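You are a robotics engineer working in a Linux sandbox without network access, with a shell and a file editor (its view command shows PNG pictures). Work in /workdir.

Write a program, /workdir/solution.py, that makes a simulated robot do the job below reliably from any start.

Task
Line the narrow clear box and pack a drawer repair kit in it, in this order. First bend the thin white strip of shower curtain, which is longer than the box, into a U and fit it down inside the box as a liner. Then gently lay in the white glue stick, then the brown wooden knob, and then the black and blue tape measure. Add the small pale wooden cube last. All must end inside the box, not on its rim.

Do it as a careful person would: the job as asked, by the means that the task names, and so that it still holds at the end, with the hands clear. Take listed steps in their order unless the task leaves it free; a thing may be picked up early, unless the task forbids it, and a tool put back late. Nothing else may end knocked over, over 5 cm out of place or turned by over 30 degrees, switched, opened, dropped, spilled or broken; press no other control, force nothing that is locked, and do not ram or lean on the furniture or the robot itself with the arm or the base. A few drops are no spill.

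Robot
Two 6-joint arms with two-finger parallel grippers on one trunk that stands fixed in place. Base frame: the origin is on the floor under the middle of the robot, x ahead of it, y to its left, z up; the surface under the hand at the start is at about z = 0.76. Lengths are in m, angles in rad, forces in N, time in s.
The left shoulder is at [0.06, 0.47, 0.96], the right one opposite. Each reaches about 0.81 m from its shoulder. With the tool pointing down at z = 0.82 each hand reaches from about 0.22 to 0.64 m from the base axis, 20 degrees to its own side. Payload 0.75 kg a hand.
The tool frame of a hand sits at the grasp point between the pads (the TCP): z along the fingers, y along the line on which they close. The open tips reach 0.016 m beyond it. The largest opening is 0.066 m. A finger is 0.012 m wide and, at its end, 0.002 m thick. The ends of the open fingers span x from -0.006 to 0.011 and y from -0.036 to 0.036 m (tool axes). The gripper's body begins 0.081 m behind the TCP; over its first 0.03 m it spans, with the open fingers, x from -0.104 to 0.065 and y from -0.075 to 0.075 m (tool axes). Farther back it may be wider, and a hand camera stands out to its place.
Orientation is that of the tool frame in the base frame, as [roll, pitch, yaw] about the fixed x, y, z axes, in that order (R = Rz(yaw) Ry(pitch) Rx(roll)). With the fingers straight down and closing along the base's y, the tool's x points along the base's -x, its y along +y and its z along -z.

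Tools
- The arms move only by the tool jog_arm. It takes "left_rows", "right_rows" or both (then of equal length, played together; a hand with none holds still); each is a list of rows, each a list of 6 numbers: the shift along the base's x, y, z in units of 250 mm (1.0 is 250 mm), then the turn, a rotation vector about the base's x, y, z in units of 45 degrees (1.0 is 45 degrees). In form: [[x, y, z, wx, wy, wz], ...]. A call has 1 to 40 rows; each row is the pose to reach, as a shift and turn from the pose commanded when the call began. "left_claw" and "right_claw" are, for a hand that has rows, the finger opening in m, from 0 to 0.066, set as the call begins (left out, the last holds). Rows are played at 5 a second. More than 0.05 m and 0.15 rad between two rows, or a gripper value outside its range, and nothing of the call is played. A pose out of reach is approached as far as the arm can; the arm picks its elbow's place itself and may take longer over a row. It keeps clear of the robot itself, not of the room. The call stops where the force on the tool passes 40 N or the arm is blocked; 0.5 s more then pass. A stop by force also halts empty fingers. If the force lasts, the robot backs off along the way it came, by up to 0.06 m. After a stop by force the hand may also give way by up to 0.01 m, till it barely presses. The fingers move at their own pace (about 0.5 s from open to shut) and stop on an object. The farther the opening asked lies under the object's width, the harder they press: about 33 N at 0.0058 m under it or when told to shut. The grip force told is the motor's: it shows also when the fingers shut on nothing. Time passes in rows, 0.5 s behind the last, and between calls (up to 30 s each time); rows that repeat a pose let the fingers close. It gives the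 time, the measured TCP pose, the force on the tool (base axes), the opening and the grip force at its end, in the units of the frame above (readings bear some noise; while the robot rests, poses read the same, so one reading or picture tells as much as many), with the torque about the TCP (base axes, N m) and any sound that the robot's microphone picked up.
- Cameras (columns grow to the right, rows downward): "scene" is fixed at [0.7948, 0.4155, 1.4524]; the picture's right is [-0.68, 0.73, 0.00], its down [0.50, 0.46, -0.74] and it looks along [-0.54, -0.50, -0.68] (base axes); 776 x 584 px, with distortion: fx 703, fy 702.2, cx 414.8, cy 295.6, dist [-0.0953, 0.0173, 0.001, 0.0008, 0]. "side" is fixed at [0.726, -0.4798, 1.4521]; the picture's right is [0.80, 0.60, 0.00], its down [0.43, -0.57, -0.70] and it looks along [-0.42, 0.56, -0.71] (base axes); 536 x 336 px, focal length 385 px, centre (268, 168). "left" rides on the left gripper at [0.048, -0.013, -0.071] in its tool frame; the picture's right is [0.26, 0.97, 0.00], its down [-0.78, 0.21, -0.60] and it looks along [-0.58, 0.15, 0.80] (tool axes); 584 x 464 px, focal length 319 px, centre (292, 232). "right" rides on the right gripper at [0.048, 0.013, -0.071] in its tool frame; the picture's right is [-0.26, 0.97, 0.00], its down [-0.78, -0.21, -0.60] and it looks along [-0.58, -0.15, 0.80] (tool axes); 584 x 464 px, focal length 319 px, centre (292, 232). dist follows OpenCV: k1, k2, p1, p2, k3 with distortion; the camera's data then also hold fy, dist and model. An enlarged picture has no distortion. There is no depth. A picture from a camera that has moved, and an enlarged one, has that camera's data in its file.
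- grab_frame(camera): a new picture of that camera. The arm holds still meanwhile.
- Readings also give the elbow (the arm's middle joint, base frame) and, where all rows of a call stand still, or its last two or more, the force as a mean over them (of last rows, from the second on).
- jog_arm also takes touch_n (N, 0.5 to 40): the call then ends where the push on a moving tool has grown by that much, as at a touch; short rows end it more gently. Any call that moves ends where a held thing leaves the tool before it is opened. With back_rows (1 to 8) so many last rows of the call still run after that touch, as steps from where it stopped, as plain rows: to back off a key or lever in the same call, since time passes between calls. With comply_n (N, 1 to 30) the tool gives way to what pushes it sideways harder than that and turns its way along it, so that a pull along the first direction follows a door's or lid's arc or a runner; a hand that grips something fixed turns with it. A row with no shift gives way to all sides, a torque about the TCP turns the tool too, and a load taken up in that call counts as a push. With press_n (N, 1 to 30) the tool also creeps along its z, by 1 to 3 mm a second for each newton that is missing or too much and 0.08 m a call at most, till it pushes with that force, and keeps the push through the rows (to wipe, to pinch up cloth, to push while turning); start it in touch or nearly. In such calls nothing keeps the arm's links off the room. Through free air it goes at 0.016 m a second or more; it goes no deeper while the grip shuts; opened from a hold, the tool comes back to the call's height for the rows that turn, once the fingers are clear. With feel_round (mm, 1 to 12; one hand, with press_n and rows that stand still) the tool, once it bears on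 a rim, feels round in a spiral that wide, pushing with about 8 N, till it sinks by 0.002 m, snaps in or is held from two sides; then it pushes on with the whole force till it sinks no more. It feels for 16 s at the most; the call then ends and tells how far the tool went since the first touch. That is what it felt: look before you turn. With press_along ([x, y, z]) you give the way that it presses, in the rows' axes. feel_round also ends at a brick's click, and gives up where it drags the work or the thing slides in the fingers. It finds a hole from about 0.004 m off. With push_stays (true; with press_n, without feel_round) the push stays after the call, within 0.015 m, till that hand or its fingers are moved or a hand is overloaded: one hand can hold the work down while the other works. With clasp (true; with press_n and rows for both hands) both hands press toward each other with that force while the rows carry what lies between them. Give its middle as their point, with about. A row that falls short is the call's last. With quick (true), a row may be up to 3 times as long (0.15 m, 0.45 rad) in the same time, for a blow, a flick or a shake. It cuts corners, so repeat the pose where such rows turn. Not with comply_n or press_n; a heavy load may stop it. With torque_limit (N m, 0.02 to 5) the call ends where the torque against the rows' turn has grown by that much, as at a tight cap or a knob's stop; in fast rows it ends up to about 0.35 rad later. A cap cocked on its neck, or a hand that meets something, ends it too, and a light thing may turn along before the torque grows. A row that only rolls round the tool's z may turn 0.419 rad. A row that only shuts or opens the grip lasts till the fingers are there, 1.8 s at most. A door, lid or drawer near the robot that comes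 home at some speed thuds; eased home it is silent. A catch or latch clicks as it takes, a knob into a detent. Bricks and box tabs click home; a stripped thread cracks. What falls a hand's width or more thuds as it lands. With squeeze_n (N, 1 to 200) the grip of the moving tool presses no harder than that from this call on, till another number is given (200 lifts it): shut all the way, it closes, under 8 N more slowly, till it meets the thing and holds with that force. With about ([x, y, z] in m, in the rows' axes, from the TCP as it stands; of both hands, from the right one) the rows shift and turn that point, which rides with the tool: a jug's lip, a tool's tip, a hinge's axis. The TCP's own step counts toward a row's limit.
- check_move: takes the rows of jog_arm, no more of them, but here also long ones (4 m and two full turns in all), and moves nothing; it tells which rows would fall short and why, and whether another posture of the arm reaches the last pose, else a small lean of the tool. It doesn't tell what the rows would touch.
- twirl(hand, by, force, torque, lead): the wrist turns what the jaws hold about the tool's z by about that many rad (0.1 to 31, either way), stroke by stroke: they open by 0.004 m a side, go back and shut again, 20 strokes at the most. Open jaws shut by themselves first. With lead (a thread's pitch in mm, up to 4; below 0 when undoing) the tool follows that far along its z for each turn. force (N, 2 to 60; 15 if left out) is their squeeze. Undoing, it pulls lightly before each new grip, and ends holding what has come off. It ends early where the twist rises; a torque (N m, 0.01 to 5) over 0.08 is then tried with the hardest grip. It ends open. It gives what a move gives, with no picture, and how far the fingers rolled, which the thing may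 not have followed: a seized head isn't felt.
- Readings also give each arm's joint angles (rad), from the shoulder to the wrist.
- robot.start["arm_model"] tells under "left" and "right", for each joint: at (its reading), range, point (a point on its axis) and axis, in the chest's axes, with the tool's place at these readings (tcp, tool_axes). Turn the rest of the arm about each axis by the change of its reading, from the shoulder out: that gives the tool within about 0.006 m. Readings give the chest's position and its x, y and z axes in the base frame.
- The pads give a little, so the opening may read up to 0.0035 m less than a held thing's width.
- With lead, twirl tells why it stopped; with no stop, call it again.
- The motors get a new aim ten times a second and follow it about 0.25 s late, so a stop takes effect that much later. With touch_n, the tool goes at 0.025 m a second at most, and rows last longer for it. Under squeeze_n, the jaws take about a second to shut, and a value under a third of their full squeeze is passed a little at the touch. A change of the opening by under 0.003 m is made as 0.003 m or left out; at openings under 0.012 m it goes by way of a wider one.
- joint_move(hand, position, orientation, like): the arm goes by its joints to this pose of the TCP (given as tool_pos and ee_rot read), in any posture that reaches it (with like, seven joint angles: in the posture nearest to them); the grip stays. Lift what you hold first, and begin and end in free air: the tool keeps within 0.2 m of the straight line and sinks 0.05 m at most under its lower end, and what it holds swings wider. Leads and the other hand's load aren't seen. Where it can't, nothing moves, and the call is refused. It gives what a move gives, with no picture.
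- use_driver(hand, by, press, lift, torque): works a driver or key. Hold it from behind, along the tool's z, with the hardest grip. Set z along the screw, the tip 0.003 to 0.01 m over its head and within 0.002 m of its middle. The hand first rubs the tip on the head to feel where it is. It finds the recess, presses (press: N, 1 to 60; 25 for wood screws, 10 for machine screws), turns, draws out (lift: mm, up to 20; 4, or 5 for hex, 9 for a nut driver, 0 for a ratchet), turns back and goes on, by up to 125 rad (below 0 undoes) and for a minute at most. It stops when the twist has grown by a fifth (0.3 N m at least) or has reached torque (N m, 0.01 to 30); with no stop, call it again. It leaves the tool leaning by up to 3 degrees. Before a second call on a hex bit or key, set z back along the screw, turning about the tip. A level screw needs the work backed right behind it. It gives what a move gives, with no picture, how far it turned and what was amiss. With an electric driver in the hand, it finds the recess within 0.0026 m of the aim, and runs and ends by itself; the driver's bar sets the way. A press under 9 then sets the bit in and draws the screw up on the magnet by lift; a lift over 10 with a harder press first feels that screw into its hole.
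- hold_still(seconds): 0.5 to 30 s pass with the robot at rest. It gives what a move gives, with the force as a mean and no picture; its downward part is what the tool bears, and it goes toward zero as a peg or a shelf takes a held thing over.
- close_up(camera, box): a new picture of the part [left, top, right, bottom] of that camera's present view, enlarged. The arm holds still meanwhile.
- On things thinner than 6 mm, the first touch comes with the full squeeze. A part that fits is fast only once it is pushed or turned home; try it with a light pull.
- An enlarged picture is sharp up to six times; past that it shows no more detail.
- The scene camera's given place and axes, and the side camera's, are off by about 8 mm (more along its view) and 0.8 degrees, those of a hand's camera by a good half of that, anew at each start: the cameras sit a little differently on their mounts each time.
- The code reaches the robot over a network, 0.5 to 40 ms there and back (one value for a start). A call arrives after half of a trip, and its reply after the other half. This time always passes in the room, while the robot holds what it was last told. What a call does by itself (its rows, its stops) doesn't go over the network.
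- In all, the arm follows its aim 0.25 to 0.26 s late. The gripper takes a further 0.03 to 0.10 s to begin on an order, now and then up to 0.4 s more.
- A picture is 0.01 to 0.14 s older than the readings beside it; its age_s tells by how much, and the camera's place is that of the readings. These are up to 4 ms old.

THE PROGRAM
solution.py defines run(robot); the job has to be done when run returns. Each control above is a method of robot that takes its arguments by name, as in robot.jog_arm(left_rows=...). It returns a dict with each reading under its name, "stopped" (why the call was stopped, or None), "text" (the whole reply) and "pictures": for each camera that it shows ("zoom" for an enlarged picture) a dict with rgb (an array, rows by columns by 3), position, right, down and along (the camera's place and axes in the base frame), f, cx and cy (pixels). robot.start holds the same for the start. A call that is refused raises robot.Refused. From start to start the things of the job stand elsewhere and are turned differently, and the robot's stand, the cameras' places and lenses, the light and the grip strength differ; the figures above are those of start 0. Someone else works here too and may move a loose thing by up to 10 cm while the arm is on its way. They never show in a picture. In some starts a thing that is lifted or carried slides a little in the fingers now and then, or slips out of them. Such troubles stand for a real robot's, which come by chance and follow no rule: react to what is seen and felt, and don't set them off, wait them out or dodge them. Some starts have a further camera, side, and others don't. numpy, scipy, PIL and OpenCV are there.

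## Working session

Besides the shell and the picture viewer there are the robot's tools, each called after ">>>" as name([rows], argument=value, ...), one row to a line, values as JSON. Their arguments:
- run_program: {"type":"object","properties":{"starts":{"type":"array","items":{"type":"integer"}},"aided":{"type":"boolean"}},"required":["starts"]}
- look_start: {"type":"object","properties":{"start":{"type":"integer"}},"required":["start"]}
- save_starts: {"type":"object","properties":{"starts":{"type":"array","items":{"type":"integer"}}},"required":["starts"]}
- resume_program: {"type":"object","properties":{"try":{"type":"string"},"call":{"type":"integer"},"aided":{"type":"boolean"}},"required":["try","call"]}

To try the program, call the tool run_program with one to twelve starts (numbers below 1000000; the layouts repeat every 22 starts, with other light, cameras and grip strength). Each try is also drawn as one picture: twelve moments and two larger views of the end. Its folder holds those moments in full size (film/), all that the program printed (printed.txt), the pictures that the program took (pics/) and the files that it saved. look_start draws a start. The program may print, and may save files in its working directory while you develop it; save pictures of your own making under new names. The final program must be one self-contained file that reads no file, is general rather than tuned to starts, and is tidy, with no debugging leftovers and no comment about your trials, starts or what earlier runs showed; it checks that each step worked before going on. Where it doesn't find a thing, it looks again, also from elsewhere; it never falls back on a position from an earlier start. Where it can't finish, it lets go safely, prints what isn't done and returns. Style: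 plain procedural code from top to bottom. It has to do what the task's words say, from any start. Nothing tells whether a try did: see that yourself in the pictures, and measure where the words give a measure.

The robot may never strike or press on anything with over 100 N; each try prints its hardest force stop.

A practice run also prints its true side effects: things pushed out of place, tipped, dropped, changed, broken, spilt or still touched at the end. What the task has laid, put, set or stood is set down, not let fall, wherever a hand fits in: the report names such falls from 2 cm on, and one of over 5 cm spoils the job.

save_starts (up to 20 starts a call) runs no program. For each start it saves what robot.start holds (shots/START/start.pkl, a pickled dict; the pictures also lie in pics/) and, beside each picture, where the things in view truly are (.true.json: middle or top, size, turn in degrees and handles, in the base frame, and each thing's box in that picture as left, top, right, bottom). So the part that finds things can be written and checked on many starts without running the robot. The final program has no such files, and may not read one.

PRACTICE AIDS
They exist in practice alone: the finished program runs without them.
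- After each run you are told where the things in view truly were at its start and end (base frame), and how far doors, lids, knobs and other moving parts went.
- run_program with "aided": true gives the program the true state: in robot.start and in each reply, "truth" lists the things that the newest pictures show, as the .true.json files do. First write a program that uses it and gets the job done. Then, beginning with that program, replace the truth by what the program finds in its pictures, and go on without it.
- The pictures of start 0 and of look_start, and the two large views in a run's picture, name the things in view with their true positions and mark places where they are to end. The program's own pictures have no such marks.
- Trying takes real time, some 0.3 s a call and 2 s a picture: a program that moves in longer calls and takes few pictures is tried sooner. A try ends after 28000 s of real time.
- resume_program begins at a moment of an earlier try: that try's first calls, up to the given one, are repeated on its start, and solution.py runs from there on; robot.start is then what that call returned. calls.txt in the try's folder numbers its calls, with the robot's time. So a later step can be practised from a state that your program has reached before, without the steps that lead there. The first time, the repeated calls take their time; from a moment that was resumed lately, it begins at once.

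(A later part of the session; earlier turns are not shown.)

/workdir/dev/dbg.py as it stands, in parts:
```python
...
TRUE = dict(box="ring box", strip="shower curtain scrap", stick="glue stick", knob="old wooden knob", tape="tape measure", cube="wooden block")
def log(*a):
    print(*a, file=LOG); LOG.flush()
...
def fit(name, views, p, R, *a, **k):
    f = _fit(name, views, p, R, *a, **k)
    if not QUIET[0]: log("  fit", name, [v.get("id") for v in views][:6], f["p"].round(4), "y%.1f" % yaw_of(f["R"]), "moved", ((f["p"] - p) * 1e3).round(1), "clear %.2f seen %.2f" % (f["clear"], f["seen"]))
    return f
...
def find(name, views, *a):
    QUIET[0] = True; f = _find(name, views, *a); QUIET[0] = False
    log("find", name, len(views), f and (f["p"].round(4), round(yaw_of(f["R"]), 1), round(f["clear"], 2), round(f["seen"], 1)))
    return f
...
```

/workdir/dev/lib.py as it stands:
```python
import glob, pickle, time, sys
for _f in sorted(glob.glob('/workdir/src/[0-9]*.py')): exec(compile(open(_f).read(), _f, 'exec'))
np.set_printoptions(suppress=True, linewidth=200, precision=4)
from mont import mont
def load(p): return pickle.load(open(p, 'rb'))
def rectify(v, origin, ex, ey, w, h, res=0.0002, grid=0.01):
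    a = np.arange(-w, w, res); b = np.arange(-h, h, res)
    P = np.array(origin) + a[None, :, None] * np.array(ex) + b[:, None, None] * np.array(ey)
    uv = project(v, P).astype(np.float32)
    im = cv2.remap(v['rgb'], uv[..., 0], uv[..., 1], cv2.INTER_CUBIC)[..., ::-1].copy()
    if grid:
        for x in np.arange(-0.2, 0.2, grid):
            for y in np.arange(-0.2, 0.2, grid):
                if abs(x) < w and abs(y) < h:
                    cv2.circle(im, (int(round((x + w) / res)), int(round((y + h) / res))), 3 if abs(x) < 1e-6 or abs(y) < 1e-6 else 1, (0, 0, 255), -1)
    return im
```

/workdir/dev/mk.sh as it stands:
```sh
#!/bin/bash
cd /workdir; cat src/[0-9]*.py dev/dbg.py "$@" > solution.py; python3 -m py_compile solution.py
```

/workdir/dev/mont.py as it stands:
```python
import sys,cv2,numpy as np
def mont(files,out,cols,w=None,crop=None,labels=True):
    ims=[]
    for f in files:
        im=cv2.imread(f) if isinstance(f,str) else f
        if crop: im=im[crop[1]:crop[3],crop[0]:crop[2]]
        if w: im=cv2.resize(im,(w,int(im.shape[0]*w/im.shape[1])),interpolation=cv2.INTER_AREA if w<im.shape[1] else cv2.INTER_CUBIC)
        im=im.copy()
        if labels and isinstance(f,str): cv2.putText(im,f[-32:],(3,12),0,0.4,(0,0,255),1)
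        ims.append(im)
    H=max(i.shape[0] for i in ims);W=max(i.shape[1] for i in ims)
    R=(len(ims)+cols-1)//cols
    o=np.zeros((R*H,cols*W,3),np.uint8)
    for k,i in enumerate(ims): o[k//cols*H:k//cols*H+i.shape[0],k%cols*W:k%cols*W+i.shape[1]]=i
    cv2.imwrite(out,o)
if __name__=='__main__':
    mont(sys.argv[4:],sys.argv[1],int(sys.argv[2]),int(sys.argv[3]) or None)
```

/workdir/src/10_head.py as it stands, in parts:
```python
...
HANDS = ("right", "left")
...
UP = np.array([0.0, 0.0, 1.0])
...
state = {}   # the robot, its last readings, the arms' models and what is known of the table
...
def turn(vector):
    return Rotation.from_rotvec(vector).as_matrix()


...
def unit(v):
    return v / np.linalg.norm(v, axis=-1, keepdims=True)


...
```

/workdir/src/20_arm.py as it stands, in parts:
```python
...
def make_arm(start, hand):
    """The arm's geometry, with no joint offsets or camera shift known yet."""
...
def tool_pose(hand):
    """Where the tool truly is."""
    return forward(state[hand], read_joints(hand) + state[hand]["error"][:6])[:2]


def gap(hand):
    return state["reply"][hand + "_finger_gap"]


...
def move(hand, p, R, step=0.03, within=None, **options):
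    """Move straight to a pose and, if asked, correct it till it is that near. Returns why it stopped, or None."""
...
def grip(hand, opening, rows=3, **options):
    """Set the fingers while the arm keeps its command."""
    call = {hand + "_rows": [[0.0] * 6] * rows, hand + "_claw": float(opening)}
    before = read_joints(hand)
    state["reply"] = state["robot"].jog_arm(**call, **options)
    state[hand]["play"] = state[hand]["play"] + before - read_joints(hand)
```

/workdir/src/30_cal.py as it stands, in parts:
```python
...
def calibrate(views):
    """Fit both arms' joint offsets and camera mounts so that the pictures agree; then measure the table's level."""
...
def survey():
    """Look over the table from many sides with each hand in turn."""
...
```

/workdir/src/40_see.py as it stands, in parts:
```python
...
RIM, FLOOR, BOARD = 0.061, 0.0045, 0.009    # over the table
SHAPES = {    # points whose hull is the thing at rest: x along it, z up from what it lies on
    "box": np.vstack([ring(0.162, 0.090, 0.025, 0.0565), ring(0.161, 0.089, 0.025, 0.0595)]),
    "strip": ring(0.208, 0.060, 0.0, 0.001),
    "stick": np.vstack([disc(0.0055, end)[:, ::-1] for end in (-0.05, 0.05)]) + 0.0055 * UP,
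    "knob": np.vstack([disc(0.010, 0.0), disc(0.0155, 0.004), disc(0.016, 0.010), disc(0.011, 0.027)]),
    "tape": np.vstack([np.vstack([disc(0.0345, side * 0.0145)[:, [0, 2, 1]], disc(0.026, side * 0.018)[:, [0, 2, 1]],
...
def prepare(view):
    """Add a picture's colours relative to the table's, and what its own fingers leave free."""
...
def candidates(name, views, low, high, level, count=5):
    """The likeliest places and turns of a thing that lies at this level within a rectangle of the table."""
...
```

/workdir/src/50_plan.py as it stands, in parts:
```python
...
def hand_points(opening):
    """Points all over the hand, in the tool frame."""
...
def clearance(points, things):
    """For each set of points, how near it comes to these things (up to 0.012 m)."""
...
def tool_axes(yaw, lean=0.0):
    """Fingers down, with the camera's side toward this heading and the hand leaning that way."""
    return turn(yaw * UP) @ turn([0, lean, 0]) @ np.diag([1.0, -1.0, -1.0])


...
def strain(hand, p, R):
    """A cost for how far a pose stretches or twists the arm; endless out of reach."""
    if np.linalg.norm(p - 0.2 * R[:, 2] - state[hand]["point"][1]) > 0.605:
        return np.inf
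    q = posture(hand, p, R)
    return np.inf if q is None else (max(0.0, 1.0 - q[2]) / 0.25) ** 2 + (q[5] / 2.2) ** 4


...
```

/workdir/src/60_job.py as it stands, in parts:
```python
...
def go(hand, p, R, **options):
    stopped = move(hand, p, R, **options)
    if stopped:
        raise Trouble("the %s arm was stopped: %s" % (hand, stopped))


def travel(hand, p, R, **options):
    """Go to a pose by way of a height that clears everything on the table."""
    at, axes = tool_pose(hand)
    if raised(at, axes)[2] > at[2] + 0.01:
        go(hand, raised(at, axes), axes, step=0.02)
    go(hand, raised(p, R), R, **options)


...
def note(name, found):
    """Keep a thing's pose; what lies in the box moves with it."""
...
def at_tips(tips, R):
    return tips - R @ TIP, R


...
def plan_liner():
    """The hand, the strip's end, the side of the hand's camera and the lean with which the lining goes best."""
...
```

```bash
cd /workdir && cat > dev/e15.py <<'EOF'
def truth(name):
    r = state["robot"].grab_frame(camera="scene")
    return {t["name"]: t for t in r["truth"]}.get(TRUE[name])
def trial(hand, end, flip, lean, opening, margin, mode, amount):
    t = truth("strip"); c = np.array(t["own_corners"]); c = c @ GR.T + GP
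    a, b = c[:2].mean(0), c[2:].mean(0)
    if (b - a)[0] < 0: a, b = b, a
    along = end * unit((b - a) * [1, 1, 0]); tip = (a if end > 0 else b) * [1, 1, 0] + state["table"] * UP
    R = tool_axes(np.arctan2(along[1], along[0]) + flip * np.pi / 2, lean)
    p, R = at_tips(tip + along * (margin + opening / 2) + 0.005 * abs(np.sin(lean)) * UP, R)
    if strain(hand, p, R) == np.inf or clearance(p + hand_points(opening) @ R.T, state["things"]) < 0.001: return
    travel(hand, p, R, claw=opening)
    go(hand, p + 0.015 * UP, R, within=0.0015, step=0.015)
    f0 = np.array(state["reply"][hand + "_contact_force"])
    if mode == "depth":
        go(hand, p - amount * UP, R, step=0.005, pressing=True)
        f1 = np.array(state["reply"][hand + "_contact_force"]); ax = tool_pose(hand)[1]
        grip(hand, 0.0, rows=6)
    else:
        go(hand, p - 0.002 * UP, R, step=0.005, pressing=True)
        grip(hand, opening, rows=6, press_n=amount, press_along=[0, 0, -1])
        f1 = np.array(state["reply"][hand + "_contact_force"]); ax = tool_pose(hand)[1]
        grip(hand, 0.0, rows=6, press_n=amount, press_along=[0, 0, -1])
        state[hand]["play"] = np.zeros(6)
    g0 = gap(hand); z = (tool_pose(hand)[0] - p)[2]
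    s = move(hand, p + 0.05 * UP + 0.008 * along, R, step=0.012)
    t2 = truth("strip")
    log("TRIAL", hand, "end", end, "flip", flip, "lean", lean, "open", opening, "margin", margin, mode, amount, "| dF %.0f roll %.2f z %.1f" % ((f1 - f0)[2], np.degrees(ax[2, 1]), z * 1e3), "gap", g0, gap(hand), "top before", t["top_z"], "after", t2["top_z"], "HELD" if t2["top_z"] > 0.795 else "MISS", s or "")
    move(hand, p + 0.004 * UP - 0.008 * along, R, step=0.012)
    grip(hand, opening, rows=4)
    go(hand, p + 0.05 * UP, R, step=0.012)
def main(robot):
    global GR, GP
    state.update(robot=robot, reply=robot.start, things={}, packed=[], held=None)
    for hand in HANDS:
        state[hand] = make_arm(robot.start, hand)
    views = survey(); calibrate(views)
    views = [prepare(view) for view in views]
    for name in SHAPES:
        found = find(name, views)
        if found: note(name, found)
    t = truth("strip"); c = np.array(t["own_corners"]); d = c[2:].mean(0) - c[:2].mean(0)
    s = state["things"]["strip"]; dy = (np.arctan2(s["R"][1, 0], s["R"][0, 0]) - np.arctan2(d[1], d[0]) + np.pi / 2) % np.pi - np.pi / 2
    GR = turn(dy * UP); GP = s["p"] - GR @ c.mean(0)
    hand, end, flip, lean = plan_liner()
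    rng = np.random.default_rng(int(abs(s["p"][0]) * 1e7))
    for k in range(8):
        e = 1 if k % 2 == 0 else -1
        mode, amount = [("depth", 0.005), ("depth", 0.012), ("press", 8), ("press", 15)][rng.integers(4)]
        trial(hand, e, flip * e * end, 0.35, [0.02, 0.03, 0.04][rng.integers(3)], [0.006, 0.012][rng.integers(2)], mode, amount)
_run = main
EOF
dev/mk.sh dev/e15.py
```

```text
(no output)
```

>>> run_program(starts=[0,1,2,3,5,8], aided=true)

```text
start 0: the program ran to its end; ended at 179 s after 132 calls; force stops 1, the hardest at 43 N; side effects: curtain scrap is still touched; picture: runs/019_start0/film.png
truly, at the start (base frame, m): shower curtain scrap middle [0.37, -0.2, 0.761], its own corners [[0.264, -0.178, 0.76], [0.268, -0.238, 0.76], [0.476, -0.222, 0.76], [0.472, -0.162, 0.76]], 100% lying open; ring box top [0.4, 0.0, 0.764], turned -90.0 degrees; glue stick middle [0.28, 0.0, 0.774], turned 0.0 degrees; old wooden knob middle [0.42, 0.259, 0.773], turned -31.0 degrees; tape measure middle [0.333, 0.239, 0.793], turned -162.0 degrees; wooden block middle [0.459, -0.262, 0.772], turned -40.0 degrees; ring box middle [0.4, 0.0, 0.79], turned -90.0 degrees; trial board middle [0.28, 0.0, 0.764], turned -90.0 degrees; gem cluster middle [0.524, -0.178, 0.763], turned -15.0 degrees; gem cluster middle [0.552, -0.116, 0.763], turned -70.0 degrees; clear gem middle [0.528, 0.063, 0.767], turned -137.0 degrees; clear gem middle [0.549, 0.047, 0.767], turned -8.0 degrees; gem cluster middle [0.537, -0.337, 0.763], turned 40.0 degrees; clear gem middle [0.536, 0.088, 0.767], turned 155.0 degrees; white dish middle [0.555, 0.075, 0.773], turned -90.0 degrees; clear gem middle [0.557, 0.071, 0.767], turned -133.0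 degrees
truly, at the end (base frame, m): shower curtain scrap middle [0.375, -0.218, 0.763], its own corners [[0.295, -0.173, 0.766], [0.29, -0.216, 0.772], [0.446, -0.26, 0.768], [0.46, -0.227, 0.764]], 77% lying open; ring box top [0.4, 0.0, 0.764], turned -90.0 degrees; glue stick middle [0.28, 0.0, 0.774], turned 0.0 degrees; old wooden knob middle [0.42, 0.259, 0.773], turned -31.0 degrees; tape measure middle [0.333, 0.239, 0.793], turned -162.0 degrees; wooden block middle [0.459, -0.262, 0.772], turned -40.0 degrees; ring box middle [0.4, 0.0, 0.79], turned -90.0 degrees; trial board middle [0.28, 0.0, 0.764], turned -90.0 degrees; gem cluster middle [0.524, -0.178, 0.763], turned -15.0 degrees; gem cluster middle [0.537, -0.337, 0.763], turned 40.0 degrees; gem cluster middle [0.552, -0.116, 0.763], turned -70.0 degrees; gem cluster middle [0.562, -0.395, 0.763], turned -82.0 degrees; clear gem middle [0.528, 0.063, 0.767], turned -137.0 degrees; clear gem middle [0.549, 0.047, 0.767], turned -8.0 degrees; clear gem middle [0.536, 0.088, 0.767], turned 155.0 degrees; clear gem middle [0.557, 0.071, 0.767], turned -133.0 degrees
tion.py", line 710, in go
    raise Trouble("the %s arm was stopped: %s" % (hand, stopped))
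<run_path>.Trouble: the right arm was stopped: stopped in row 6 (right hand): the force on the tool passed its limit at 43 N (the readings are from after the stop); the commanded pose is now the measured one

start 1: the program ran to its end; ended at 237 s after 177 calls; force stops 0; side effects: none; picture: runs/019_start1/film.png
truly, at the start (base frame, m): shower curtain scrap middle [0.37, -0.2, 0.761], its own corners [[0.264, -0.178, 0.76], [0.268, -0.238, 0.76], [0.476, -0.222, 0.76], [0.472, -0.162, 0.76]], 100% lying open; ring box top [0.4, 0.0, 0.764], turned -90.0 degrees; glue stick middle [0.28, 0.0, 0.774], turned 0.0 degrees; old wooden knob middle [0.28, 0.208, 0.773], turned 29.0 degrees; tape measure middle [0.42, 0.253, 0.793], turned -13.0 degrees; wooden block middle [0.287, -0.392, 0.772], turned 116.0 degrees; ring box middle [0.4, 0.0, 0.79], turned -90.0 degrees; trial board middle [0.28, 0.0, 0.764], turned -90.0 degrees; clear gem middle [0.528, 0.063, 0.767], turned -137.0 degrees; clear gem middle [0.536, 0.088, 0.767], turned 154.0 degrees; gem cluster middle [0.524, -0.178, 0.763], turned -15.0 degrees; clear gem middle [0.549, 0.047, 0.767], turned -8.0 degrees; white dish middle [0.555, 0.075, 0.773], turned -90.0 degrees; gem cluster middle [0.552, -0.116, 0.763], turned -70.0 degrees; clear gem middle [0.557, 0.071, 0.767], turned -133.0 degrees; black gem middle [0.532, 0.205, 0.767], turned 67.0 degrees
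truly, at the end (base frame, m): shower curtain scrap middle [0.345, -0.258, 0.764], its own corners [[0.291, -0.203, 0.761], [0.292, -0.24, 0.764], [0.356, -0.319, 0.766], [0.403, -0.319, 0.767]], 64% lying open; ring box top [0.4, 0.0, 0.764], turned -90.0 degrees; glue stick middle [0.28, 0.0, 0.774], turned 0.0 degrees; old wooden knob middle [0.28, 0.208, 0.773], turned 29.0 degrees; tape measure middle [0.42, 0.253, 0.793], turned -13.0 degrees; wooden block middle [0.287, -0.392, 0.772], turned 116.0 degrees; ring box middle [0.4, 0.0, 0.79], turned -90.0 degrees; gem cluster middle [0.537, -0.337, 0.763], turned 40.0 degrees; gem cluster middle [0.524, -0.178, 0.763], turned -15.0 degrees; gem cluster middle [0.562, -0.396, 0.763], turned -82.0 degrees; gem cluster middle [0.552, -0.116, 0.763], turned -70.0 degrees; trial board middle [0.28, 0.0, 0.764], turned -90.0 degrees; green dish middle [0.555, 0.375, 0.773], turned -90.0 degrees; orange gem middle [0.53, 0.242, 0.767], turned 91.0 degrees; clear gem middle [0.549, 0.047, 0.767], turned -8.0 degrees; black gem middle [0.532, 0.205, 0.767], turned 67.0 degrees

start 2: the program ran to its end; ended at 236 s after 181 calls; force stops 1, the hardest at 55 N; side effects: none; picture: runs/019_start2/film.png
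truly, at the start (base frame, m): shower curtain scrap middle [0.37, -0.2, 0.761], its own corners [[0.264, -0.178, 0.76], [0.268, -0.238, 0.76], [0.476, -0.222, 0.76], [0.472, -0.162, 0.76]], 100% lying open; ring box top [0.407, 0.002, 0.764], turned -97.0 degrees; glue stick middle [0.28, 0.0, 0.774], turned 0.0 degrees; old wooden knob middle [0.307, 0.18, 0.773], turned 177.0 degrees; tape measure middle [0.407, 0.311, 0.793], turned 20.0 degrees; wooden block middle [0.342, -0.266, 0.772], turned 161.0 degrees; ring box middle [0.407, 0.002, 0.79], turned -97.0 degrees; trial board middle [0.28, 0.0, 0.764], turned -90.0 degrees; gem cluster middle [0.524, -0.178, 0.763], turned -15.0 degrees; gem cluster middle [0.552, -0.116, 0.763], turned -70.0 degrees; clear gem middle [0.528, 0.063, 0.767], turned -137.0 degrees; clear gem middle [0.536, 0.088, 0.767], turned 155.0 degrees; black gem middle [0.532, 0.205, 0.767], turned 67.0 degrees; white dish middle [0.555, 0.075, 0.773], turned -90.0 degrees; clear gem middle [0.549, 0.047, 0.767], turned -8.0 degrees; clear gem middle [0.557, 0.071, 0.767], turned -133.0 degrees
truly, at the end (base frame, m): shower curtain scrap middle [0.375, -0.225, 0.764], its own corners [[0.294, -0.21, 0.764], [0.305, -0.243, 0.765], [0.419, -0.262, 0.769], [0.45, -0.244, 0.76]], 67% lying open; ring box top [0.407, 0.002, 0.764], turned -97.0 degrees; glue stick middle [0.28, 0.0, 0.774], turned 0.0 degrees; old wooden knob middle [0.307, 0.18, 0.773], turned 177.0 degrees; tape measure middle [0.407, 0.311, 0.793], turned 20.0 degrees; wooden block middle [0.342, -0.266, 0.772], turned 161.0 degrees; ring box middle [0.407, 0.002, 0.79], turned -97.0 degrees; gem cluster middle [0.524, -0.178, 0.763], turned -15.0 degrees;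 gem cluster middle [0.537, -0.337, 0.763], turned 40.0 degrees; gem cluster middle [0.552, -0.116, 0.763], turned -70.0 degrees; gem cluster middle [0.562, -0.395, 0.763], turned -82.0 degrees; trial board middle [0.28, 0.0, 0.764], turned -90.0 degrees; clear gem middle [0.549, 0.047, 0.767], turned -8.0 degrees; clear gem middle [0.528, 0.063, 0.767], turned -137.0 degrees; clear gem middle [0.557, 0.071, 0.767], turned -133.0 degrees; white dish middle [0.555, 0.075, 0.773], turned -90.0 degrees

start 3: the program ran to its end; ended at 250 s after 180 calls; force stops 0; side effects: none; picture: runs/019_start3/film.png
truly, at the start (base frame, m): shower curtain scrap middle [0.37, -0.2, 0.761], its own corners [[0.264, -0.178, 0.76], [0.268, -0.238, 0.76], [0.476, -0.222, 0.76], [0.472, -0.162, 0.76]], 100% lying open; ring box top [0.404, 0.019, 0.764], turned 97.0 degrees; glue stick middle [0.28, 0.0, 0.774], turned 0.0 degrees; old wooden knob middle [0.393, 0.16, 0.773], turned 146.0 degrees; tape measure middle [0.322, 0.232, 0.793], turned -104.0 degrees; wooden block middle [0.235, -0.369, 0.772], turned 129.0 degrees; ring box middle [0.404, 0.019, 0.79], turned 97.0 degrees; gem cluster middle [0.524, -0.178, 0.763], turned -15.0 degrees; gem cluster middle [0.552, -0.116, 0.763], turned -70.0 degrees; trial board middle [0.28, 0.0, 0.764], turned -90.0 degrees; gem cluster middle [0.537, -0.337, 0.763], turned 40.0 degrees; clear gem middle [0.549, 0.047, 0.767], turned -8.0 degrees; clear gem middle [0.528, 0.063, 0.767], turned -137.0 degrees; gem cluster middle [0.562, -0.396, 0.763], turned -82.0 degrees; clear gem middle [0.557, 0.071, 0.767], turned -133.0 degrees; white dish middle [0.555, 0.075, 0.773], turned -90.0 degrees
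truly, at the end (base frame, m): shower curtain scrap middle [0.361, -0.23, 0.764], its own corners [[0.327, -0.172, 0.769], [0.325, -0.177, 0.76], [0.39, -0.295, 0.763], [0.412, -0.273, 0.761]], 59% lying open; ring box top [0.404, 0.019, 0.764], turned 97.0 degrees; glue stick middle [0.28, 0.0, 0.774], turned 0.0 degrees; old wooden knob middle [0.393, 0.16, 0.773], turned 146.0 degrees; tape measure middle [0.322, 0.232, 0.793], turned -104.0 degrees; wooden block middle [0.235, -0.369, 0.772], turned 129.0 degrees; ring box middle [0.404, 0.019, 0.79], turned 97.0 degrees; gem cluster middle [0.524, -0.178, 0.763], turned -15.0 degrees; gem cluster middle [0.537, -0.337, 0.763], turned 40.0 degrees; gem cluster middle [0.552, -0.116, 0.763], turned -70.0 degrees; gem cluster middle [0.562, -0.396, 0.763], turned -82.0 degrees; trial board middle [0.28, 0.0, 0.764], turned -90.0 degrees; clear gem middle [0.549, 0.047, 0.767], turned -8.0 degrees; clear gem middle [0.528, 0.063, 0.767], turned -137.0 degrees; clear gem middle [0.557, 0.071, 0.767], turned -133.0 degrees; white dish middle [0.555, 0.075, 0.773], turned -90.0 degrees

start 5: the program ran to its end; ended at 241 s after 188 calls; force stops 1, the hardest at 40 N; side effects: none; picture: runs/019_start5/film.png
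truly, at the start (base frame, m): shower curtain scrap middle [0.37, -0.2, 0.761], its own corners [[0.264, -0.178, 0.76], [0.268, -0.238, 0.76], [0.476, -0.222, 0.76], [0.472, -0.162, 0.76]], 100% lying open; ring box top [0.412, -0.018, 0.764], turned 98.0 degrees; glue stick middle [0.28, 0.0, 0.774], turned 0.0 degrees; old wooden knob middle [0.256, 0.269, 0.773], turned -5.0 degrees; tape measure middle [0.416, 0.145, 0.793], turned 153.0 degrees; wooden block middle [0.296, -0.331, 0.772], turned -88.0 degrees; ring box middle [0.412, -0.018, 0.79], turned 98.0 degrees; trial board middle [0.28, 0.0, 0.764], turned -90.0 degrees; black gem middle [0.532, 0.205, 0.767], turned 67.0 degrees; clear gem middle [0.536, 0.088, 0.767], turned 154.0 degrees; clear gem middle [0.528, 0.063, 0.767], turned -137.0 degrees; orange gem middle [0.53, 0.242, 0.767], turned 91.0 degrees; white dish middle [0.555, 0.075, 0.773], turned -90.0 degrees; blue dish middle [0.555, 0.225, 0.773], turned -90.0 degrees; black gem middle [0.552, 0.231, 0.767], turned -136.0 degrees; orange gem middle [0.559, 0.209, 0.767], turned -83.0 degrees
truly, at the end (base frame, m): shower curtain scrap middle [0.361, -0.242, 0.765], its own corners [[0.309, -0.198, 0.76], [0.306, -0.218, 0.76], [0.386, -0.302, 0.763], [0.433, -0.281, 0.766]], 63% lying open; ring box top [0.412, -0.018, 0.764], turned 98.0 degrees; glue stick middle [0.28, 0.0, 0.774], turned 0.0 degrees; old wooden knob middle [0.256, 0.269, 0.773], turned -5.0 degrees; tape measure middle [0.416, 0.145, 0.793], turned 153.0 degrees; wooden block middle [0.296, -0.331, 0.772], turned -88.0 degrees; ring box middle [0.412, -0.018, 0.79], turned 98.0 degrees; gem cluster middle [0.537, -0.337, 0.763], turned 40.0 degrees; gem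 cluster middle [0.524, -0.178, 0.763], turned -15.0 degrees; gem cluster middle [0.562, -0.396, 0.763], turned -82.0 degrees; gem cluster middle [0.552, -0.116, 0.763], turned -70.0 degrees; trial board middle [0.28, 0.0, 0.764], turned -90.0 degrees; clear gem middle [0.549, 0.047, 0.767], turned -8.0 degrees; clear gem middle [0.528, 0.063, 0.767], turned -137.0 degrees; clear gem middle [0.557, 0.071, 0.767], turned -133.0 degrees; white dish middle [0.555, 0.075, 0.773], turned -90.0 degrees

start 8: the program ran to its end; ended at 232 s after 176 calls; force stops 0; side effects: none; picture: runs/019_start8/film.png
truly, at the start (base frame, m): shower curtain scrap middle [0.37, -0.2, 0.761], its own corners [[0.264, -0.178, 0.76], [0.268, -0.238, 0.76], [0.476, -0.222, 0.76], [0.472, -0.162, 0.76]], 100% lying open; ring box top [0.408, -0.045, 0.764], turned 100.0 degrees; glue stick middle [0.28, 0.0, 0.774], turned 0.0 degrees; old wooden knob middle [0.315, 0.176, 0.773], turned 58.0 degrees; tape measure middle [0.443, 0.179, 0.793], turned -78.0 degrees; wooden block middle [0.354, -0.292, 0.772], turned 98.0 degrees; ring box middle [0.408, -0.045, 0.79], turned 100.0 degrees; trial board middle [0.28, 0.0, 0.764], turned -90.0 degrees; clear gem middle [0.528, 0.063, 0.767], turned -137.0 degrees; clear gem middle [0.536, 0.088, 0.767], turned 155.0 degrees; white dish middle [0.555, 0.075, 0.773], turned -90.0 degrees; clear gem middle [0.549, 0.047, 0.767], turned -8.0 degrees; clear gem middle [0.557, 0.071, 0.767], turned -133.0 degrees; black gem middle [0.532, 0.205, 0.767], turned 67.0 degrees; clear gem middle [0.564, 0.093, 0.767], turned -67.0 degrees; orange gem middle [0.53, 0.242, 0.767], turned 91.0 degrees
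truly, at the end (base frame, m): shower curtain scrap middle [0.369, -0.248, 0.764], its own corners [[0.313, -0.202, 0.766], [0.318, -0.236, 0.762], [0.412, -0.302, 0.76], [0.428, -0.274, 0.762]], 57% lying open; ring box top [0.408, -0.045, 0.764], turned 100.0 degrees; glue stick middle [0.28, 0.0, 0.774], turned 0.0 degrees; old wooden knob middle [0.315, 0.176, 0.773], turned 58.0 degrees; tape measure middle [0.443, 0.179, 0.793], turned -78.0 degrees; wooden block middle [0.354, -0.292, 0.772], turned 98.0 degrees; ring box middle [0.408, -0.045, 0.79], turned 100.0 degrees; gem cluster middle [0.537, -0.337, 0.763], turned 40.0 degrees; gem cluster middle [0.524, -0.178, 0.763], turned -15.0 degrees; gem cluster middle [0.562, -0.395, 0.763], turned -82.0 degrees; gem cluster middle [0.552, -0.116, 0.763], turned -70.0 degrees; trial board middle [0.28, 0.0, 0.764], turned -90.0 degrees; clear gem middle [0.549, 0.047, 0.767], turned -8.0 degrees; clear gem middle [0.528, 0.063, 0.767], turned -137.0 degrees; clear gem middle [0.557, 0.071, 0.767], turned -133.0 degrees; white dish middle [0.555, 0.075, 0.773], turned -90.0 degrees
```

```bash
cd /workdir && for d in runs/019*; do echo $d; grep TRIAL $d/log.txt | cut -c7-190; done
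```

```text
runs/019_start0
right end 1 flip -1 lean 0.35 open 0.02 margin 0.012 depth 0.005 | dF 13 roll -0.29 z 0.2 gap 0.0021 0.0018 top before 0.764 after 0.826 HELD 
right end -1 flip 1 lean 0.35 open 0.02 margin 0.006 press 15 | dF 15 roll -1.28 z -0.5 gap 0.0018 0.0018 top before 0.776 after 0.802 HELD 
right end 1 flip -1 lean 0.35 open 0.02 margin 0.012 depth 0.012 | dF 24 roll -0.86 z 0.0 gap 0.0014 0.0014 top before 0.775 after 0.829 HELD 
right end -1 flip 1 lean 0.35 open 0.04 margin 0.012 press 15 | dF 14 roll -0.81 z -0.1 gap 0.0018 0.0018 top before 0.778 after 0.806 HELD 
runs/019_start1
right end 1 flip -1 lean 0.35 open 0.02 margin 0.012 press 15 | dF 20 roll -0.93 z 1.8 gap 0.0019 0.0018 top before 0.764 after 0.804 HELD 
right end -1 flip 1 lean 0.35 open 0.04 margin 0.012 depth 0.005 | dF 9 roll -0.25 z 2.1 gap 0.0016 0.0016 top before 0.773 after 0.823 HELD 
right end 1 flip -1 lean 0.35 open 0.03 margin 0.012 press 15 | dF 15 roll -0.56 z 1.7 gap 0.0022 0.0018 top before 0.773 after 0.812 HELD 
right end -1 flip 1 lean 0.35 open 0.04 margin 0.006 press 8 | dF 6 roll -0.35 z 1.8 gap 0.0016 0.0016 top before 0.779 after 0.816 HELD 
right end 1 flip -1 lean 0.35 open 0.04 margin 0.012 press 8 | dF 7 roll -0.22 z 2.0 gap 0.0018 0.0018 top before 0.779 after 0.824 HELD 
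right end -1 flip 1 lean 0.35 open 0.02 margin 0.012 depth 0.005 | dF 10 roll -0.41 z 1.6 gap 0.0019 0.0018 top before 0.784 after 0.832 HELD 
right end 1 flip -1 lean 0.35 open 0.03 margin 0.012 press 15 | dF 25 roll -0.40 z 1.6 gap 0.0016 0.0014 top before 0.784 after 0.821 HELD 
right end -1 flip 1 lean 0.35 open 0.02 margin 0.012 depth 0.005 | dF 14 roll -0.21 z 1.7 gap 0.0018 0.0018 top before 0.783 after 0.831 HELD 
runs/019_start2
right end 1 flip -1 lean 0.35 open 0.04 margin 0.012 depth 0.012 | dF 44 roll -0.93 z 1.7 gap 0.0114 0.0017 top before 0.764 after 0.843 HELD 
right end -1 flip 1 lean 0.35 open 0.02 margin 0.006 press 15 | dF 15 roll -0.99 z 0.5 gap 0.0017 0.0017 top before 0.773 after 0.803 HELD 
right end 1 flip -1 lean 0.35 open 0.04 margin 0.012 press 15 | dF 25 roll -0.37 z 1.6 gap 0.0019 0.0017 top before 0.779 after 0.812 HELD 
right end -1 flip 1 lean 0.35 open 0.03 margin 0.012 depth 0.012 | dF 20 roll -1.15 z 1.1 gap 0.0014 0.0014 top before 0.778 after 0.823 HELD 
right end 1 flip -1 lean 0.35 open 0.03 margin 0.006 depth 0.005 | dF 12 roll -0.39 z 1.3 gap 0.0015 0.0015 top before 0.776 after 0.826 HELD 
right end -1 flip 1 lean 0.35 open 0.04 margin 0.012 press 15 | dF 27 roll -0.57 z 0.7 gap 0.0015 0.0015 top before 0.776 after 0.805 HELD 
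right end 1 flip -1 lean 0.35 open 0.02 margin 0.012 depth 0.005 | dF 11 roll -0.60 z 1.3 gap 0.0017 0.0017 top before 0.776 after 0.826 HELD 
right end -1 flip 1 lean 0.35 open 0.03 margin 0.012 press 15 | dF 22 roll -0.46 z 0.6 gap 0.0017 0.0015 top before 0.777 after 0.81 HELD 
runs/019_start3
right end 1 flip -1 lean 0.35 open 0.02 margin 0.012 press 8 | dF 6 roll -0.43 z 1.0 gap 0.0018 0.0016 top before 0.764 after 0.813 HELD 
right end -1 flip 1 lean 0.35 open 0.04 margin 0.006 press 15 | dF 15 roll -0.75 z 0.6 gap 0.0018 0.0018 top before 0.773 after 0.808 HELD 
right end 1 flip -1 lean 0.35 open 0.02 margin 0.006 press 8 | dF 17 roll 0.14 z 0.8 gap 0.0016 0.0016 top before 0.776 after 0.826 HELD 
right end -1 flip 1 lean 0.35 open 0.04 margin 0.012 depth 0.005 | dF 8 roll -0.43 z 1.0 gap 0.0016 0.0016 top before 0.776 after 0.828 HELD 
right end 1 flip -1 lean 0.35 open 0.02 margin 0.012 press 8 | dF 22 roll -0.14 z 0.9 gap 0.0016 0.0016 top before 0.777 after 0.818 HELD 
right end -1 flip 1 lean 0.35 open 0.04 margin 0.012 press 8 | dF 13 roll -0.30 z 0.7 gap 0.0016 0.0016 top before 0.777 after 0.817 HELD 
right end 1 flip -1 lean 0.35 open 0.03 margin 0.012 press 15 | dF 18 roll 0.33 z 0.2 gap 0.0021 0.0016 top before 0.775 after 0.81 HELD 
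right end -1 flip 1 lean 0.35 open 0.02 margin 0.012 press 8 | dF 12 roll 0.14 z 1.0 gap 0.0016 0.0016 top before 0.777 after 0.809 HELD 
runs/019_start5
right end 1 flip -1 lean 0.35 open 0.02 margin 0.012 press 8 | dF 11 roll -0.50 z 3.0 gap 0.0014 0.0014 top before 0.764 after 0.809 HELD 
right end -1 flip 1 lean 0.35 open 0.04 margin 0.012 press 8 | dF 18 roll -0.28 z 2.1 gap 0.0014 0.0014 top before 0.77 after 0.803 HELD 
right end 1 flip -1 lean 0.35 open 0.03 margin 0.012 press 8 | dF 22 roll -0.21 z 2.7 gap 0.0018 0.0016 top before 0.772 after 0.808 HELD 
right end -1 flip 1 lean 0.35 open 0.03 margin 0.006 press 8 | dF 7 roll -0.46 z 1.6 gap 0.0 0.0 top before 0.773 after 0.775 MISS 
right end 1 flip -1 lean 0.35 open 0.04 margin 0.006 press 8 | dF 34 roll -0.60 z 2.4 gap 0.0016 0.0016 top before 0.775 after 0.81 HELD 
right end -1 flip 1 lean 0.35 open 0.04 margin 0.012 press 15 | dF 19 roll -0.84 z 2.0 gap 0.0016 0.0016 top before 0.777 after 0.807 HELD 
right end 1 flip -1 lean 0.35 open 0.04 margin 0.012 depth 0.012 | dF 29 roll -0.76 z 2.7 gap 0.0108 0.0018 top before 0.776 after 0.846 HELD 
right end -1 flip 1 lean 0.35 open 0.03 margin 0.012 depth 0.005 | dF 13 roll -0.27 z 2.4 gap 0.0016 0.0016 top before 0.781 after 0.828 HELD 
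runs/019_start8
right end 1 flip -1 lean 0.35 open 0.02 margin 0.006 press 15 | dF 17 roll -0.53 z 0.8 gap 0.0016 0.0016 top before 0.764 after 0.81 HELD 
right end -1 flip 1 lean 0.35 open 0.04 margin 0.006 press 8 | dF 10 roll -0.46 z 1.3 gap 0.002 0.002 top before 0.771 after 0.815 HELD 
right end 1 flip -1 lean 0.35 open 0.03 margin 0.012 press 15 | dF 15 roll -0.21 z 0.4 gap 0.002 0.002 top before 0.775 after 0.8 HELD 
right end -1 flip 1 lean 0.35 open 0.02 margin 0.012 press 8 | dF 8 roll -0.17 z 1.2 gap 0.0016 0.0016 top before 0.779 after 0.813 HELD 
right end 1 flip -1 lean 0.35 open 0.04 margin 0.012 press 8 | dF 23 roll 0.24 z 1.1 gap 0.0016 0.0016 top before 0.779 after 0.817 HELD 
right end -1 flip 1 lean 0.35 open 0.02 margin 0.006 depth 0.005 | dF 12 roll -0.34 z 1.2 gap 0.0016 0.0016 top before 0.779 after 0.823 HELD 
right end 1 flip -1 lean 0.35 open 0.04 margin 0.006 press 15 | dF 16 roll -0.05 z 0.8 gap 0.002 0.002 top before 0.779 after 0.812 HELD 
right end -1 flip 1 lean 0.35 open 0.04 margin 0.006 depth 0.005 | dF 10 roll -0.21 z 1.1 gap 0.0016 0.0016 top before 0.779 after 0.828 HELD 
```

```bash
cd /workdir && cat dev/t2.py | head -30; cat dev/data.py; cat > /tmp/a.py <<'EOF'
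import sys; sys.path.insert(0,'/workdir/dev')
from lib import *
import glob
for d in ['runs/018_start0']+sorted(glob.glob('runs/019*')):
    state.update(load(d+'/state.pkl')); views=[prepare(v) for v in load(d+'/survey.pkl')[1]]
    print(d)
    for lv in (0,BOARD):
        for p,R in candidates('stick',views,(0.2,-0.56),(0.6,0.46),state['table']+lv,2):
            f=fit('stick',views,p,R); g=fit('stick',views,f['p'],f['R'],ways=np.eye(6)[[0,1,2,5]])
            print(lv,p.round(3),(f['p']-state['table']*UP).round(4),'%.2f %.1f'%(f['clear'],f['seen']),(g['p']-state['table']*UP).round(4),'%.2f %.1f'%(g['clear'],g['seen']))
EOF
python3 /tmp/a.py; tail -22 runs/018_start0/log.txt | cut -c1-200
```

```text
import sys; sys.path.insert(0,'/workdir/dev')
from lib import *
from data import *
NAMES=dict(box='ring box',strip='shower curtain scrap',stick='glue stick',knob='old wooden knob',tape='tape measure',cube='wooden block')
def tyaw(n,t):
    if n=='strip':
        c=np.array(t['own_corners']); d=c[2]-c[1]; return np.degrees(np.arctan2(d[1],d[0]))
    return t['yaw']+(90 if n=='stick' else 0)
def setup(d):
    state.clear(); state.update(load(d+'/state.pkl')); st,views=load(d+'/survey.pkl')
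    for v in views: v['C'],v['R']=place_camera(v,state[v['hand']]['error']); prepare(v)
    return views
if __name__=='__main__':
  for d in surveys():
    views=setup(d); s,T=truth_of(d); print('start',s)
    for n in sys.argv[1:] or NAMES:
        t0=time.time(); t=T[NAMES[n]]
        c=candidates(n,views,(0.2,-0.55),(0.56,0.45),state['table']+(0.009 if n=='stick' else 0))
        t1=time.time()
        F=[fit(n,views,p,R) for p,R in c]
        f=F[0]; per=90 if n=='cube' else 180
        dy=(np.degrees(np.arctan2(f['R'][1,0],f['R'][0,0]))-tyaw(n,t)+per/2)%per-per/2
        print('  %-5s'%n,'err',((f['p']-t['centre'])[:2]*1e3).round(1),'yaw %.1f'%dy,'coarse',((c[0][0]-f['p'])[:2]*1e3).round(0),' '.join('%.2f/%.1f'%(g['clear'],g['seen']) for g in F),'t %.1f %.1f'%(t1-t0,time.time()-t1))
import json, glob, re
def surveys():
    return sorted(glob.glob('/workdir/runs/007_start*')+glob.glob('/workdir/runs/017_start*'), key=lambda d:int(d.split('start')[1]))
def truth_of(d):
    s=int(d.split('start')[1]); T={}
    for f in glob.glob(f'/workdir/shots/{s}/pics/*.true.json'):
        for t in json.load(open(f))['things']:
            if 'centre' in t: T[t['name']]=t
    return s,T
runs/018_start0
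0 [0.23  0.152 0.76 ] [0.229  0.1522 0.    ] 0.39 4.5 [ 0.2288  0.1503 -0.0023] 0.42 4.5
0 [ 0.28  -0.002  0.76 ] [ 0.2798 -0.0028  0.    ] 0.80 7.0 [ 0.28   -0.0026  0.0036] 0.85 6.9
0.009 [ 0.28  -0.002  0.769] [ 0.2804 -0.0029  0.009 ] 0.77 6.8 [ 0.28   -0.0029  0.0037] 0.85 6.9
0.009 [0.23  0.16  0.769] [0.2295 0.1671 0.009 ] 0.37 4.6 [ 0.2288  0.1525 -0.0019] 0.41 4.5
runs/019_start0
0 [ 0.224 -0.39   0.76 ] [ 0.2238 -0.3873  0.    ] 0.37 4.0 [ 0.2219 -0.3911 -0.0056] 0.42 4.0
0 [ 0.224 -0.406  0.76 ] [ 0.2238 -0.3874  0.    ] 0.37 4.0 [ 0.221  -0.3813 -0.0068] 0.42 4.0
0.009 [ 0.28  -0.004  0.769] [ 0.2811 -0.0035  0.009 ] 0.75 6.7 [ 0.2809 -0.0035  0.0031] 0.87 6.8
0.009 [0.232 0.162 0.769] [0.2301 0.1808 0.009 ] 0.37 4.7 [0.2303 0.1948 0.0015] 0.37 4.9
runs/019_start1
0 [ 0.224 -0.414  0.76 ] [ 0.224  -0.3945  0.    ] 0.40 3.9 [ 0.223  -0.3918 -0.0038] 0.41 3.9
0 [ 0.226 -0.212  0.76 ] [ 0.2241 -0.206   0.    ] 0.38 4.4 [ 0.2239 -0.1944 -0.008 ] 0.40 4.6
0.009 [ 0.28  -0.004  0.769] [ 0.2811 -0.0042  0.009 ] 0.76 6.9 [ 0.2809 -0.0042  0.0044] 0.82 7.0
0.009 [ 0.226 -0.226  0.769] [ 0.2256 -0.2065  0.009 ] 0.38 4.3 [ 0.2247 -0.2105 -0.0041] 0.40 4.4
runs/019_start2
0 [ 0.222 -0.56   0.757] [ 0.2203 -0.5437  0.    ] 0.41 2.5 [ 0.2199 -0.5418 -0.002 ] 0.43 2.5
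0 [ 0.222 -0.524  0.757] [ 0.2218 -0.5055  0.    ] 0.37 3.1 [ 0.219  -0.492  -0.0087] 0.40 3.3
0.009 [0.276 0.002 0.766] [0.276  0.0003 0.009 ] 0.78 8.5 [0.2758 0.0008 0.0048] 0.82 8.6
0.009 [ 0.224 -0.52   0.766] [ 0.223  -0.5053  0.009 ] 0.35 3.0 [ 0.2207 -0.4913 -0.0054] 0.39 3.3
runs/019_start3
0 [ 0.23  -0.252  0.76 ] [ 0.2298 -0.2536  0.    ] 0.35 4.1 [ 0.2288 -0.2584 -0.0096] 0.36 4.2
0 [ 0.282 -0.002  0.76 ] [ 0.2818 -0.0022  0.    ] 0.78 9.2 [ 0.282  -0.002   0.0033] 0.83 9.2
0.009 [ 0.282 -0.002  0.769] [ 0.2822 -0.0013  0.009 ] 0.75 9.1 [ 0.282  -0.002   0.0033] 0.83 9.2
0.009 [ 0.23  -0.238  0.769] [ 0.23   -0.2185  0.009 ] 0.36 4.2 [ 0.2295 -0.2069 -0.0056] 0.38 4.9
runs/019_start5
0 [ 0.232 -0.318  0.756] [ 0.232  -0.3079  0.    ] 0.38 4.7 [ 0.2294 -0.2945 -0.0098] 0.39 4.9
0 [ 0.232 -0.306  0.756] [ 0.232  -0.3079  0.    ] 0.38 4.7 [ 0.2294 -0.2945 -0.0098] 0.39 4.9
0.009 [0.282 0.002 0.765] [0.282  0.0016 0.009 ] 0.81 9.9 [0.282  0.0014 0.005 ] 0.86 10.0
0.009 [ 0.232 -0.208  0.765] [ 0.231  -0.1999  0.009 ] 0.36 4.6 [ 0.231  -0.1905 -0.0014] 0.34 5.0
runs/019_start8
0 [ 0.278 -0.006  0.761] [ 0.2784 -0.0055  0.    ] 0.78 7.9 [ 0.2788 -0.0055  0.0048] 0.87 7.9
0 [ 0.222 -0.424  0.761] [ 0.222  -0.4101  0.    ] 0.38 3.9 [ 0.221  -0.4006 -0.0065] 0.41 3.9
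0.009 [ 0.278 -0.006  0.77 ] [ 0.2791 -0.0053  0.009 ] 0.82 7.8 [ 0.2789 -0.0055  0.0054] 0.87 7.9
0.009 [ 0.224 -0.258  0.77 ] [ 0.2232 -0.247   0.009 ] 0.34 4.7 [ 0.2228 -0.2349 -0.0058] 0.38 5.4
Traceback (most recent call last):
  File "solution.py", line 1114, in run
    try: _run(Spy(robot))
         ~~~~^^^^^^^^^^^^
  File "solution.py", line 1036, in run
    pack(name)
    ~~~~^^^^^^
  File "solution.py", line 1100, in f
    r = g(*a, **k)
  File "solution.py", line 997, in pack
    if take(name, plan):
       ~~~~^^^^^^^^^^^^
  File "solution.py", line 1100, in f
    r = g(*a, **k)
  File "solution.py", line 962, in take
    go(hand, raised(p, R), R, step=0.02)
    ~~^^^^^^^^^^^^^^^^^^^^^^^^^^^^^^^^^^
  File "solution.py", line 710, in go
    raise Trouble("the %s arm was stopped: %s" % (hand, stopped))
<run_path>.Trouble: the left arm was stopped: stopped in row 5 (left hand): the held thing left the tool; the commanded pose is now the measured one

END 261.0
```

```bash
cd /workdir && sed -n '76,150p' runs/018_start0/log.txt | cut -c1-170 | grep -v "^  fit box"; python3 -c "
import json
for t in json.load(open('shots/0/pics/000_scene.true.json'))['things']:
    if t['name'] in ('glue stick','tape measure','trial board','old wooden knob','wooden block') or 'goal' in t['name']: print({k:v for k,v in t.items() if k!='box'})"
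```

```text
  look 17 r  box [0.399, -0.002, 0.79] y-91.0 t0 stick [0.385, -0.015, 0.786] y119.0 t94
  move r [ 0.382 -0.002  0.009] err [0.5 1.  1.2] 0.4 F [ -9. -10.   6.] gap 0.0095 #161 
  grip r 0.0165 gap 0.0164 #162
  move r [ 0.403 -0.002  0.076] err [ 0.9  1.3 -0. ] 0.3 F [-5. -4. -8.] gap 0.0164 #163 
PUT -> True
INSPECT  #163
  move r [ 0.404 -0.001  0.13 ] err [2.3 1.5 2.4] 0.5 F [-5. -4. -8.] gap 0.0164 #164 
  move r [ 0.397 -0.048  0.154] err [ 1.4 -0.2 -0.7] 0.8 F [20. 24.  3.] gap 0.0655 #165 
  look 18 r  box [0.399, -0.002, 0.79] y-91.0 t0
  look 19 l  box [0.399, -0.002, 0.79] y-91.0 t0
PACK knob #169
TAKE ('knob', 'left', 0.3, 'cost 1.2 room 0.0120 0.0077', (-1, 1)) #169
  move r [ 0.369 -0.278  0.254] err [1.9 3.7 9.2] 0.9 F [13.  9.  4.] gap 0.0655 #170 
  move l [0.425 0.253 0.13 ] err [-3.8  3.9  2.3] 1.4 F [ 2. -2.  6.] gap 0.043 #171 
  look 20 l  box [0.399, -0.002, 0.79] y-91.0 t0
  fit knob [20] [0.4226 0.255  0.7602] y150.0 moved [0.2 1.  0. ] clear 0.82 seen 0.74
  move l [0.425 0.254 0.042] err [-0.4  1.  -1. ] 0.4 F [ 4. -3.  6.] gap 0.043 #174 
  look 21 l  box [0.399, -0.002, 0.79] y-91.0 t0
  fit knob [21] [0.4217 0.2552 0.7602] y150.0 moved [-0.9  0.2  0. ] clear 0.79 seen 1.00
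  move l [0.424 0.254 0.042] err [-0.8  1.1 -1.3] 0.4 F [-2.  3.  1.] gap 0.043 #181 
  move l [0.424 0.254 0.017] err [-0.9  0.3  0.6] 0.2 F [ 3. -3.  6.] gap 0.043 #182 
  grip l 0.0000 gap 0.021 #183
  move l [0.424 0.254 0.13 ] err [ 1.3  0.3 -0.7] 0.5 F [ -1.   0. -10.] gap 0.021 #184 
TAKE -> True
PUT ('knob', 'left', 0.3) #184
  move l [ 0.407 -0.036  0.13 ] err [  0.2   2.4 -12.4] 1.7 F [-15.  24.  -2.] gap 0.021 #185 
  move l [ 0.407 -0.036  0.09 ] err [ 0.5 -0.2 -1. ] 0.1 F [ 13. -17.   1.] gap 0.021 #188 
  look 22 r  box [0.399, -0.002, 0.79] y-91.0 t0 knob [0.407, -0.033, 0.844] y-18.0 t8
  look 23 l  box [0.399, -0.002, 0.79] y-91.0 t0 knob [0.406, -0.033, 0.844] y-18.0 t8
  move l [ 0.407 -0.037  0.09 ] err [0.4 0.6 0.2] 0.3 F [-13.  22.  -2.] gap 0.021 #193 
  look 24 r  box [0.399, -0.002, 0.79] y-91.0 t0 knob [0.407, -0.033, 0.846] y-17.0 t8
  look 25 l  box [0.399, -0.002, 0.79] y-91.0 t0 knob [0.407, -0.034, 0.846] y-17.0 t8
  move l [ 0.405 -0.043  0.037] err [-0.4  0.7  2.4] 0.2 F [-13.  20.   0.] gap 0.021 #202 
  look 26 r  box [0.399, -0.002, 0.79] y-91.0 t0 knob [0.405, -0.039, 0.795] y-17.0 t7
  look 27 l  box [0.399, -0.002, 0.79] y-91.0 t0 knob [0.405, -0.039, 0.795] y-17.0 t7
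  move l [ 0.405 -0.045  0.023] err [-0.2 -0.2  0.7] 0.1 F [-12.  18.   5.] gap 0.021 #207 
  grip l 0.0280 gap 0.028 #208
  move l [ 0.407 -0.037  0.092] err [ 0.5 -1.8 -0.7] 0.3 F [-2.  2. -8.] gap 0.028 #209 
PUT -> True
INSPECT  #209
  move l [ 0.407 -0.039  0.13 ] err [ 1.2 -0.3  0.2] 0.1 F [-2.  2. -8.] gap 0.028 #210 
  move l [0.401 0.038 0.154] err [ 1.  -1.1  0.2] 2.8 F [-14.  16.  -3.] gap 0.0661 #211 
  look 28 l  box [0.399, -0.002, 0.79] y-91.0 t0
  look 29 r  box [0.399, -0.002, 0.79] y-91.0 t0
  fit knob [28, 29] [ 0.4044 -0.0458  0.7658] y88.5 moved [2.5 0.4 0. ] clear 0.54 seen 2.00
PACK tape #215
TAKE ('tape', 'left', 0.15, 'cost 3.5 room 0.0120 0.0044', (-1, 1)) #215
  move l [0.338 0.236 0.13 ] err [-0.6 -0.7 11.4] 2.6 F [ 11. -13.  -1.] gap 0.056 #216 
  look 30 l  box [0.399, -0.002, 0.79] y-91.0 t0
  fit tape [30] [0.3354 0.2359 0.7602] y-162.2 moved [-0.4  0.2  0. ] clear 0.61 seen 0.56
  move l [0.337 0.236 0.082] err [ 0.   0.3 -0.6] 0.1 F [-4.  2.  5.] gap 0.056 #220 
  look 31 l  box [0.399, -0.002, 0.79] y-91.0 t0
  fit tape [31] [0.3358 0.2352 0.7602] y-164.0 moved [ 0.4 -0.7  0. ] clear 0.63 seen 0.79
  move l [0.338 0.236 0.082] err [ 0.8 -0.3 -0.8] 0.2 F [-3.  2.  0.] gap 0.056 #223 
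  move l [0.338 0.236 0.038] err [ 0.8 -0.8 -0.2] 0.2 F [-4.  2.  0.] gap 0.056 #226 
  grip l 0.0000 gap 0.0315 #227
STOP call 228 stopped in row 5 (left hand): the held thing left the tool; the commanded pose is now the measured one | left joints allow a turn about the tool's z of: [4.
  move l [0.338 0.236 0.13 ] err [ 1.7 -1.4  0.1] 0.4 F [-1.  1.  0.] gap 0.0 #228 stopped in row 5 (left hand): the held thing left the tool; the commanded pose is now t
Traceback (most recent call last):
  File "solution.py", line 1114, in run
    try: _run(Spy(robot))
         ~~~~^^^^^^^^^^^^
  File "solution.py", line 1036, in run
    pack(name)
    ~~~~^^^^^^
  File "solution.py", line 1100, in f
    r = g(*a, **k)
  File "solution.py", line 997, in pack
    if take(name, plan):
{'name': 'glue stick', 'centre': [0.28, 0.0, 0.774], 'size': [0.011, 0.011, 0.1], 'yaw': 0.0, 'tilt': 90, 'foot_top_z': [0.768, 0.781]}
{'name': 'old wooden knob', 'centre': [0.42, 0.259, 0.773], 'size': [0.034, 0.034, 0.027], 'yaw': -31.0, 'tilt': 0, 'foot_top_z': [0.76, 0.787]}
{'name': 'tape measure', 'centre': [0.333, 0.239, 0.793], 'size': [0.072, 0.032, 0.067], 'yaw': -162.0, 'tilt': 1, 'foot_top_z': [0.76, 0.827]}
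{'name': 'wooden block', 'centre': [0.459, -0.262, 0.772], 'size': [0.022, 0.022, 0.024], 'yaw': -40.0, 'tilt': 0, 'foot_top_z': [0.76, 0.784]}
{'name': 'trial board', 'centre': [0.28, 0.0, 0.764], 'size': [0.2, 0.11, 0.009], 'yaw': -90.0, 'tilt': 0, 'foot_top_z': [0.76, 0.769]}
```

```bash
cd /workdir && sed -n 222,230p runs/018_start0/calls.txt; cat > dev/e16.py <<'EOF'
def main(robot):
    state.update(pickle.load(open("/workdir/runs/018_start0/state_tape.pkl", "rb")))
    state.update(robot=robot, reply=robot.start)
    h = "left"
    p, R = tool_pose(h)
    def tr():
        t = {t["name"]: t for t in robot.grab_frame(camera="scene")["truth"]}["tape measure"]; log("tape", t["centre"], t["yaw"], t["tilt"], tool_pose(h)[0], state["reply"][h + "_gripper_force"])
    go(h, p - DEEPER * UP, R, step=0.008, within=0.002)
    grip(h, 0.0, rows=5); tr()
    for k in range(1, 8):
        s = move(h, p + (0.02 * k - DEEPER) * UP, R, step=0.02); tr()
        if s: break
DEEPER = 0.0
_run = main
EOF
dev/mk.sh dev/e16.py
```

```text
222 252.9 s grab_frame
223 253.9 s jog_arm
224 255.6 s jog_arm
225 256.4 s jog_arm
226 257.1 s jog_arm
227 258.9 s jog_arm
228 261.0 s jog_arm
```

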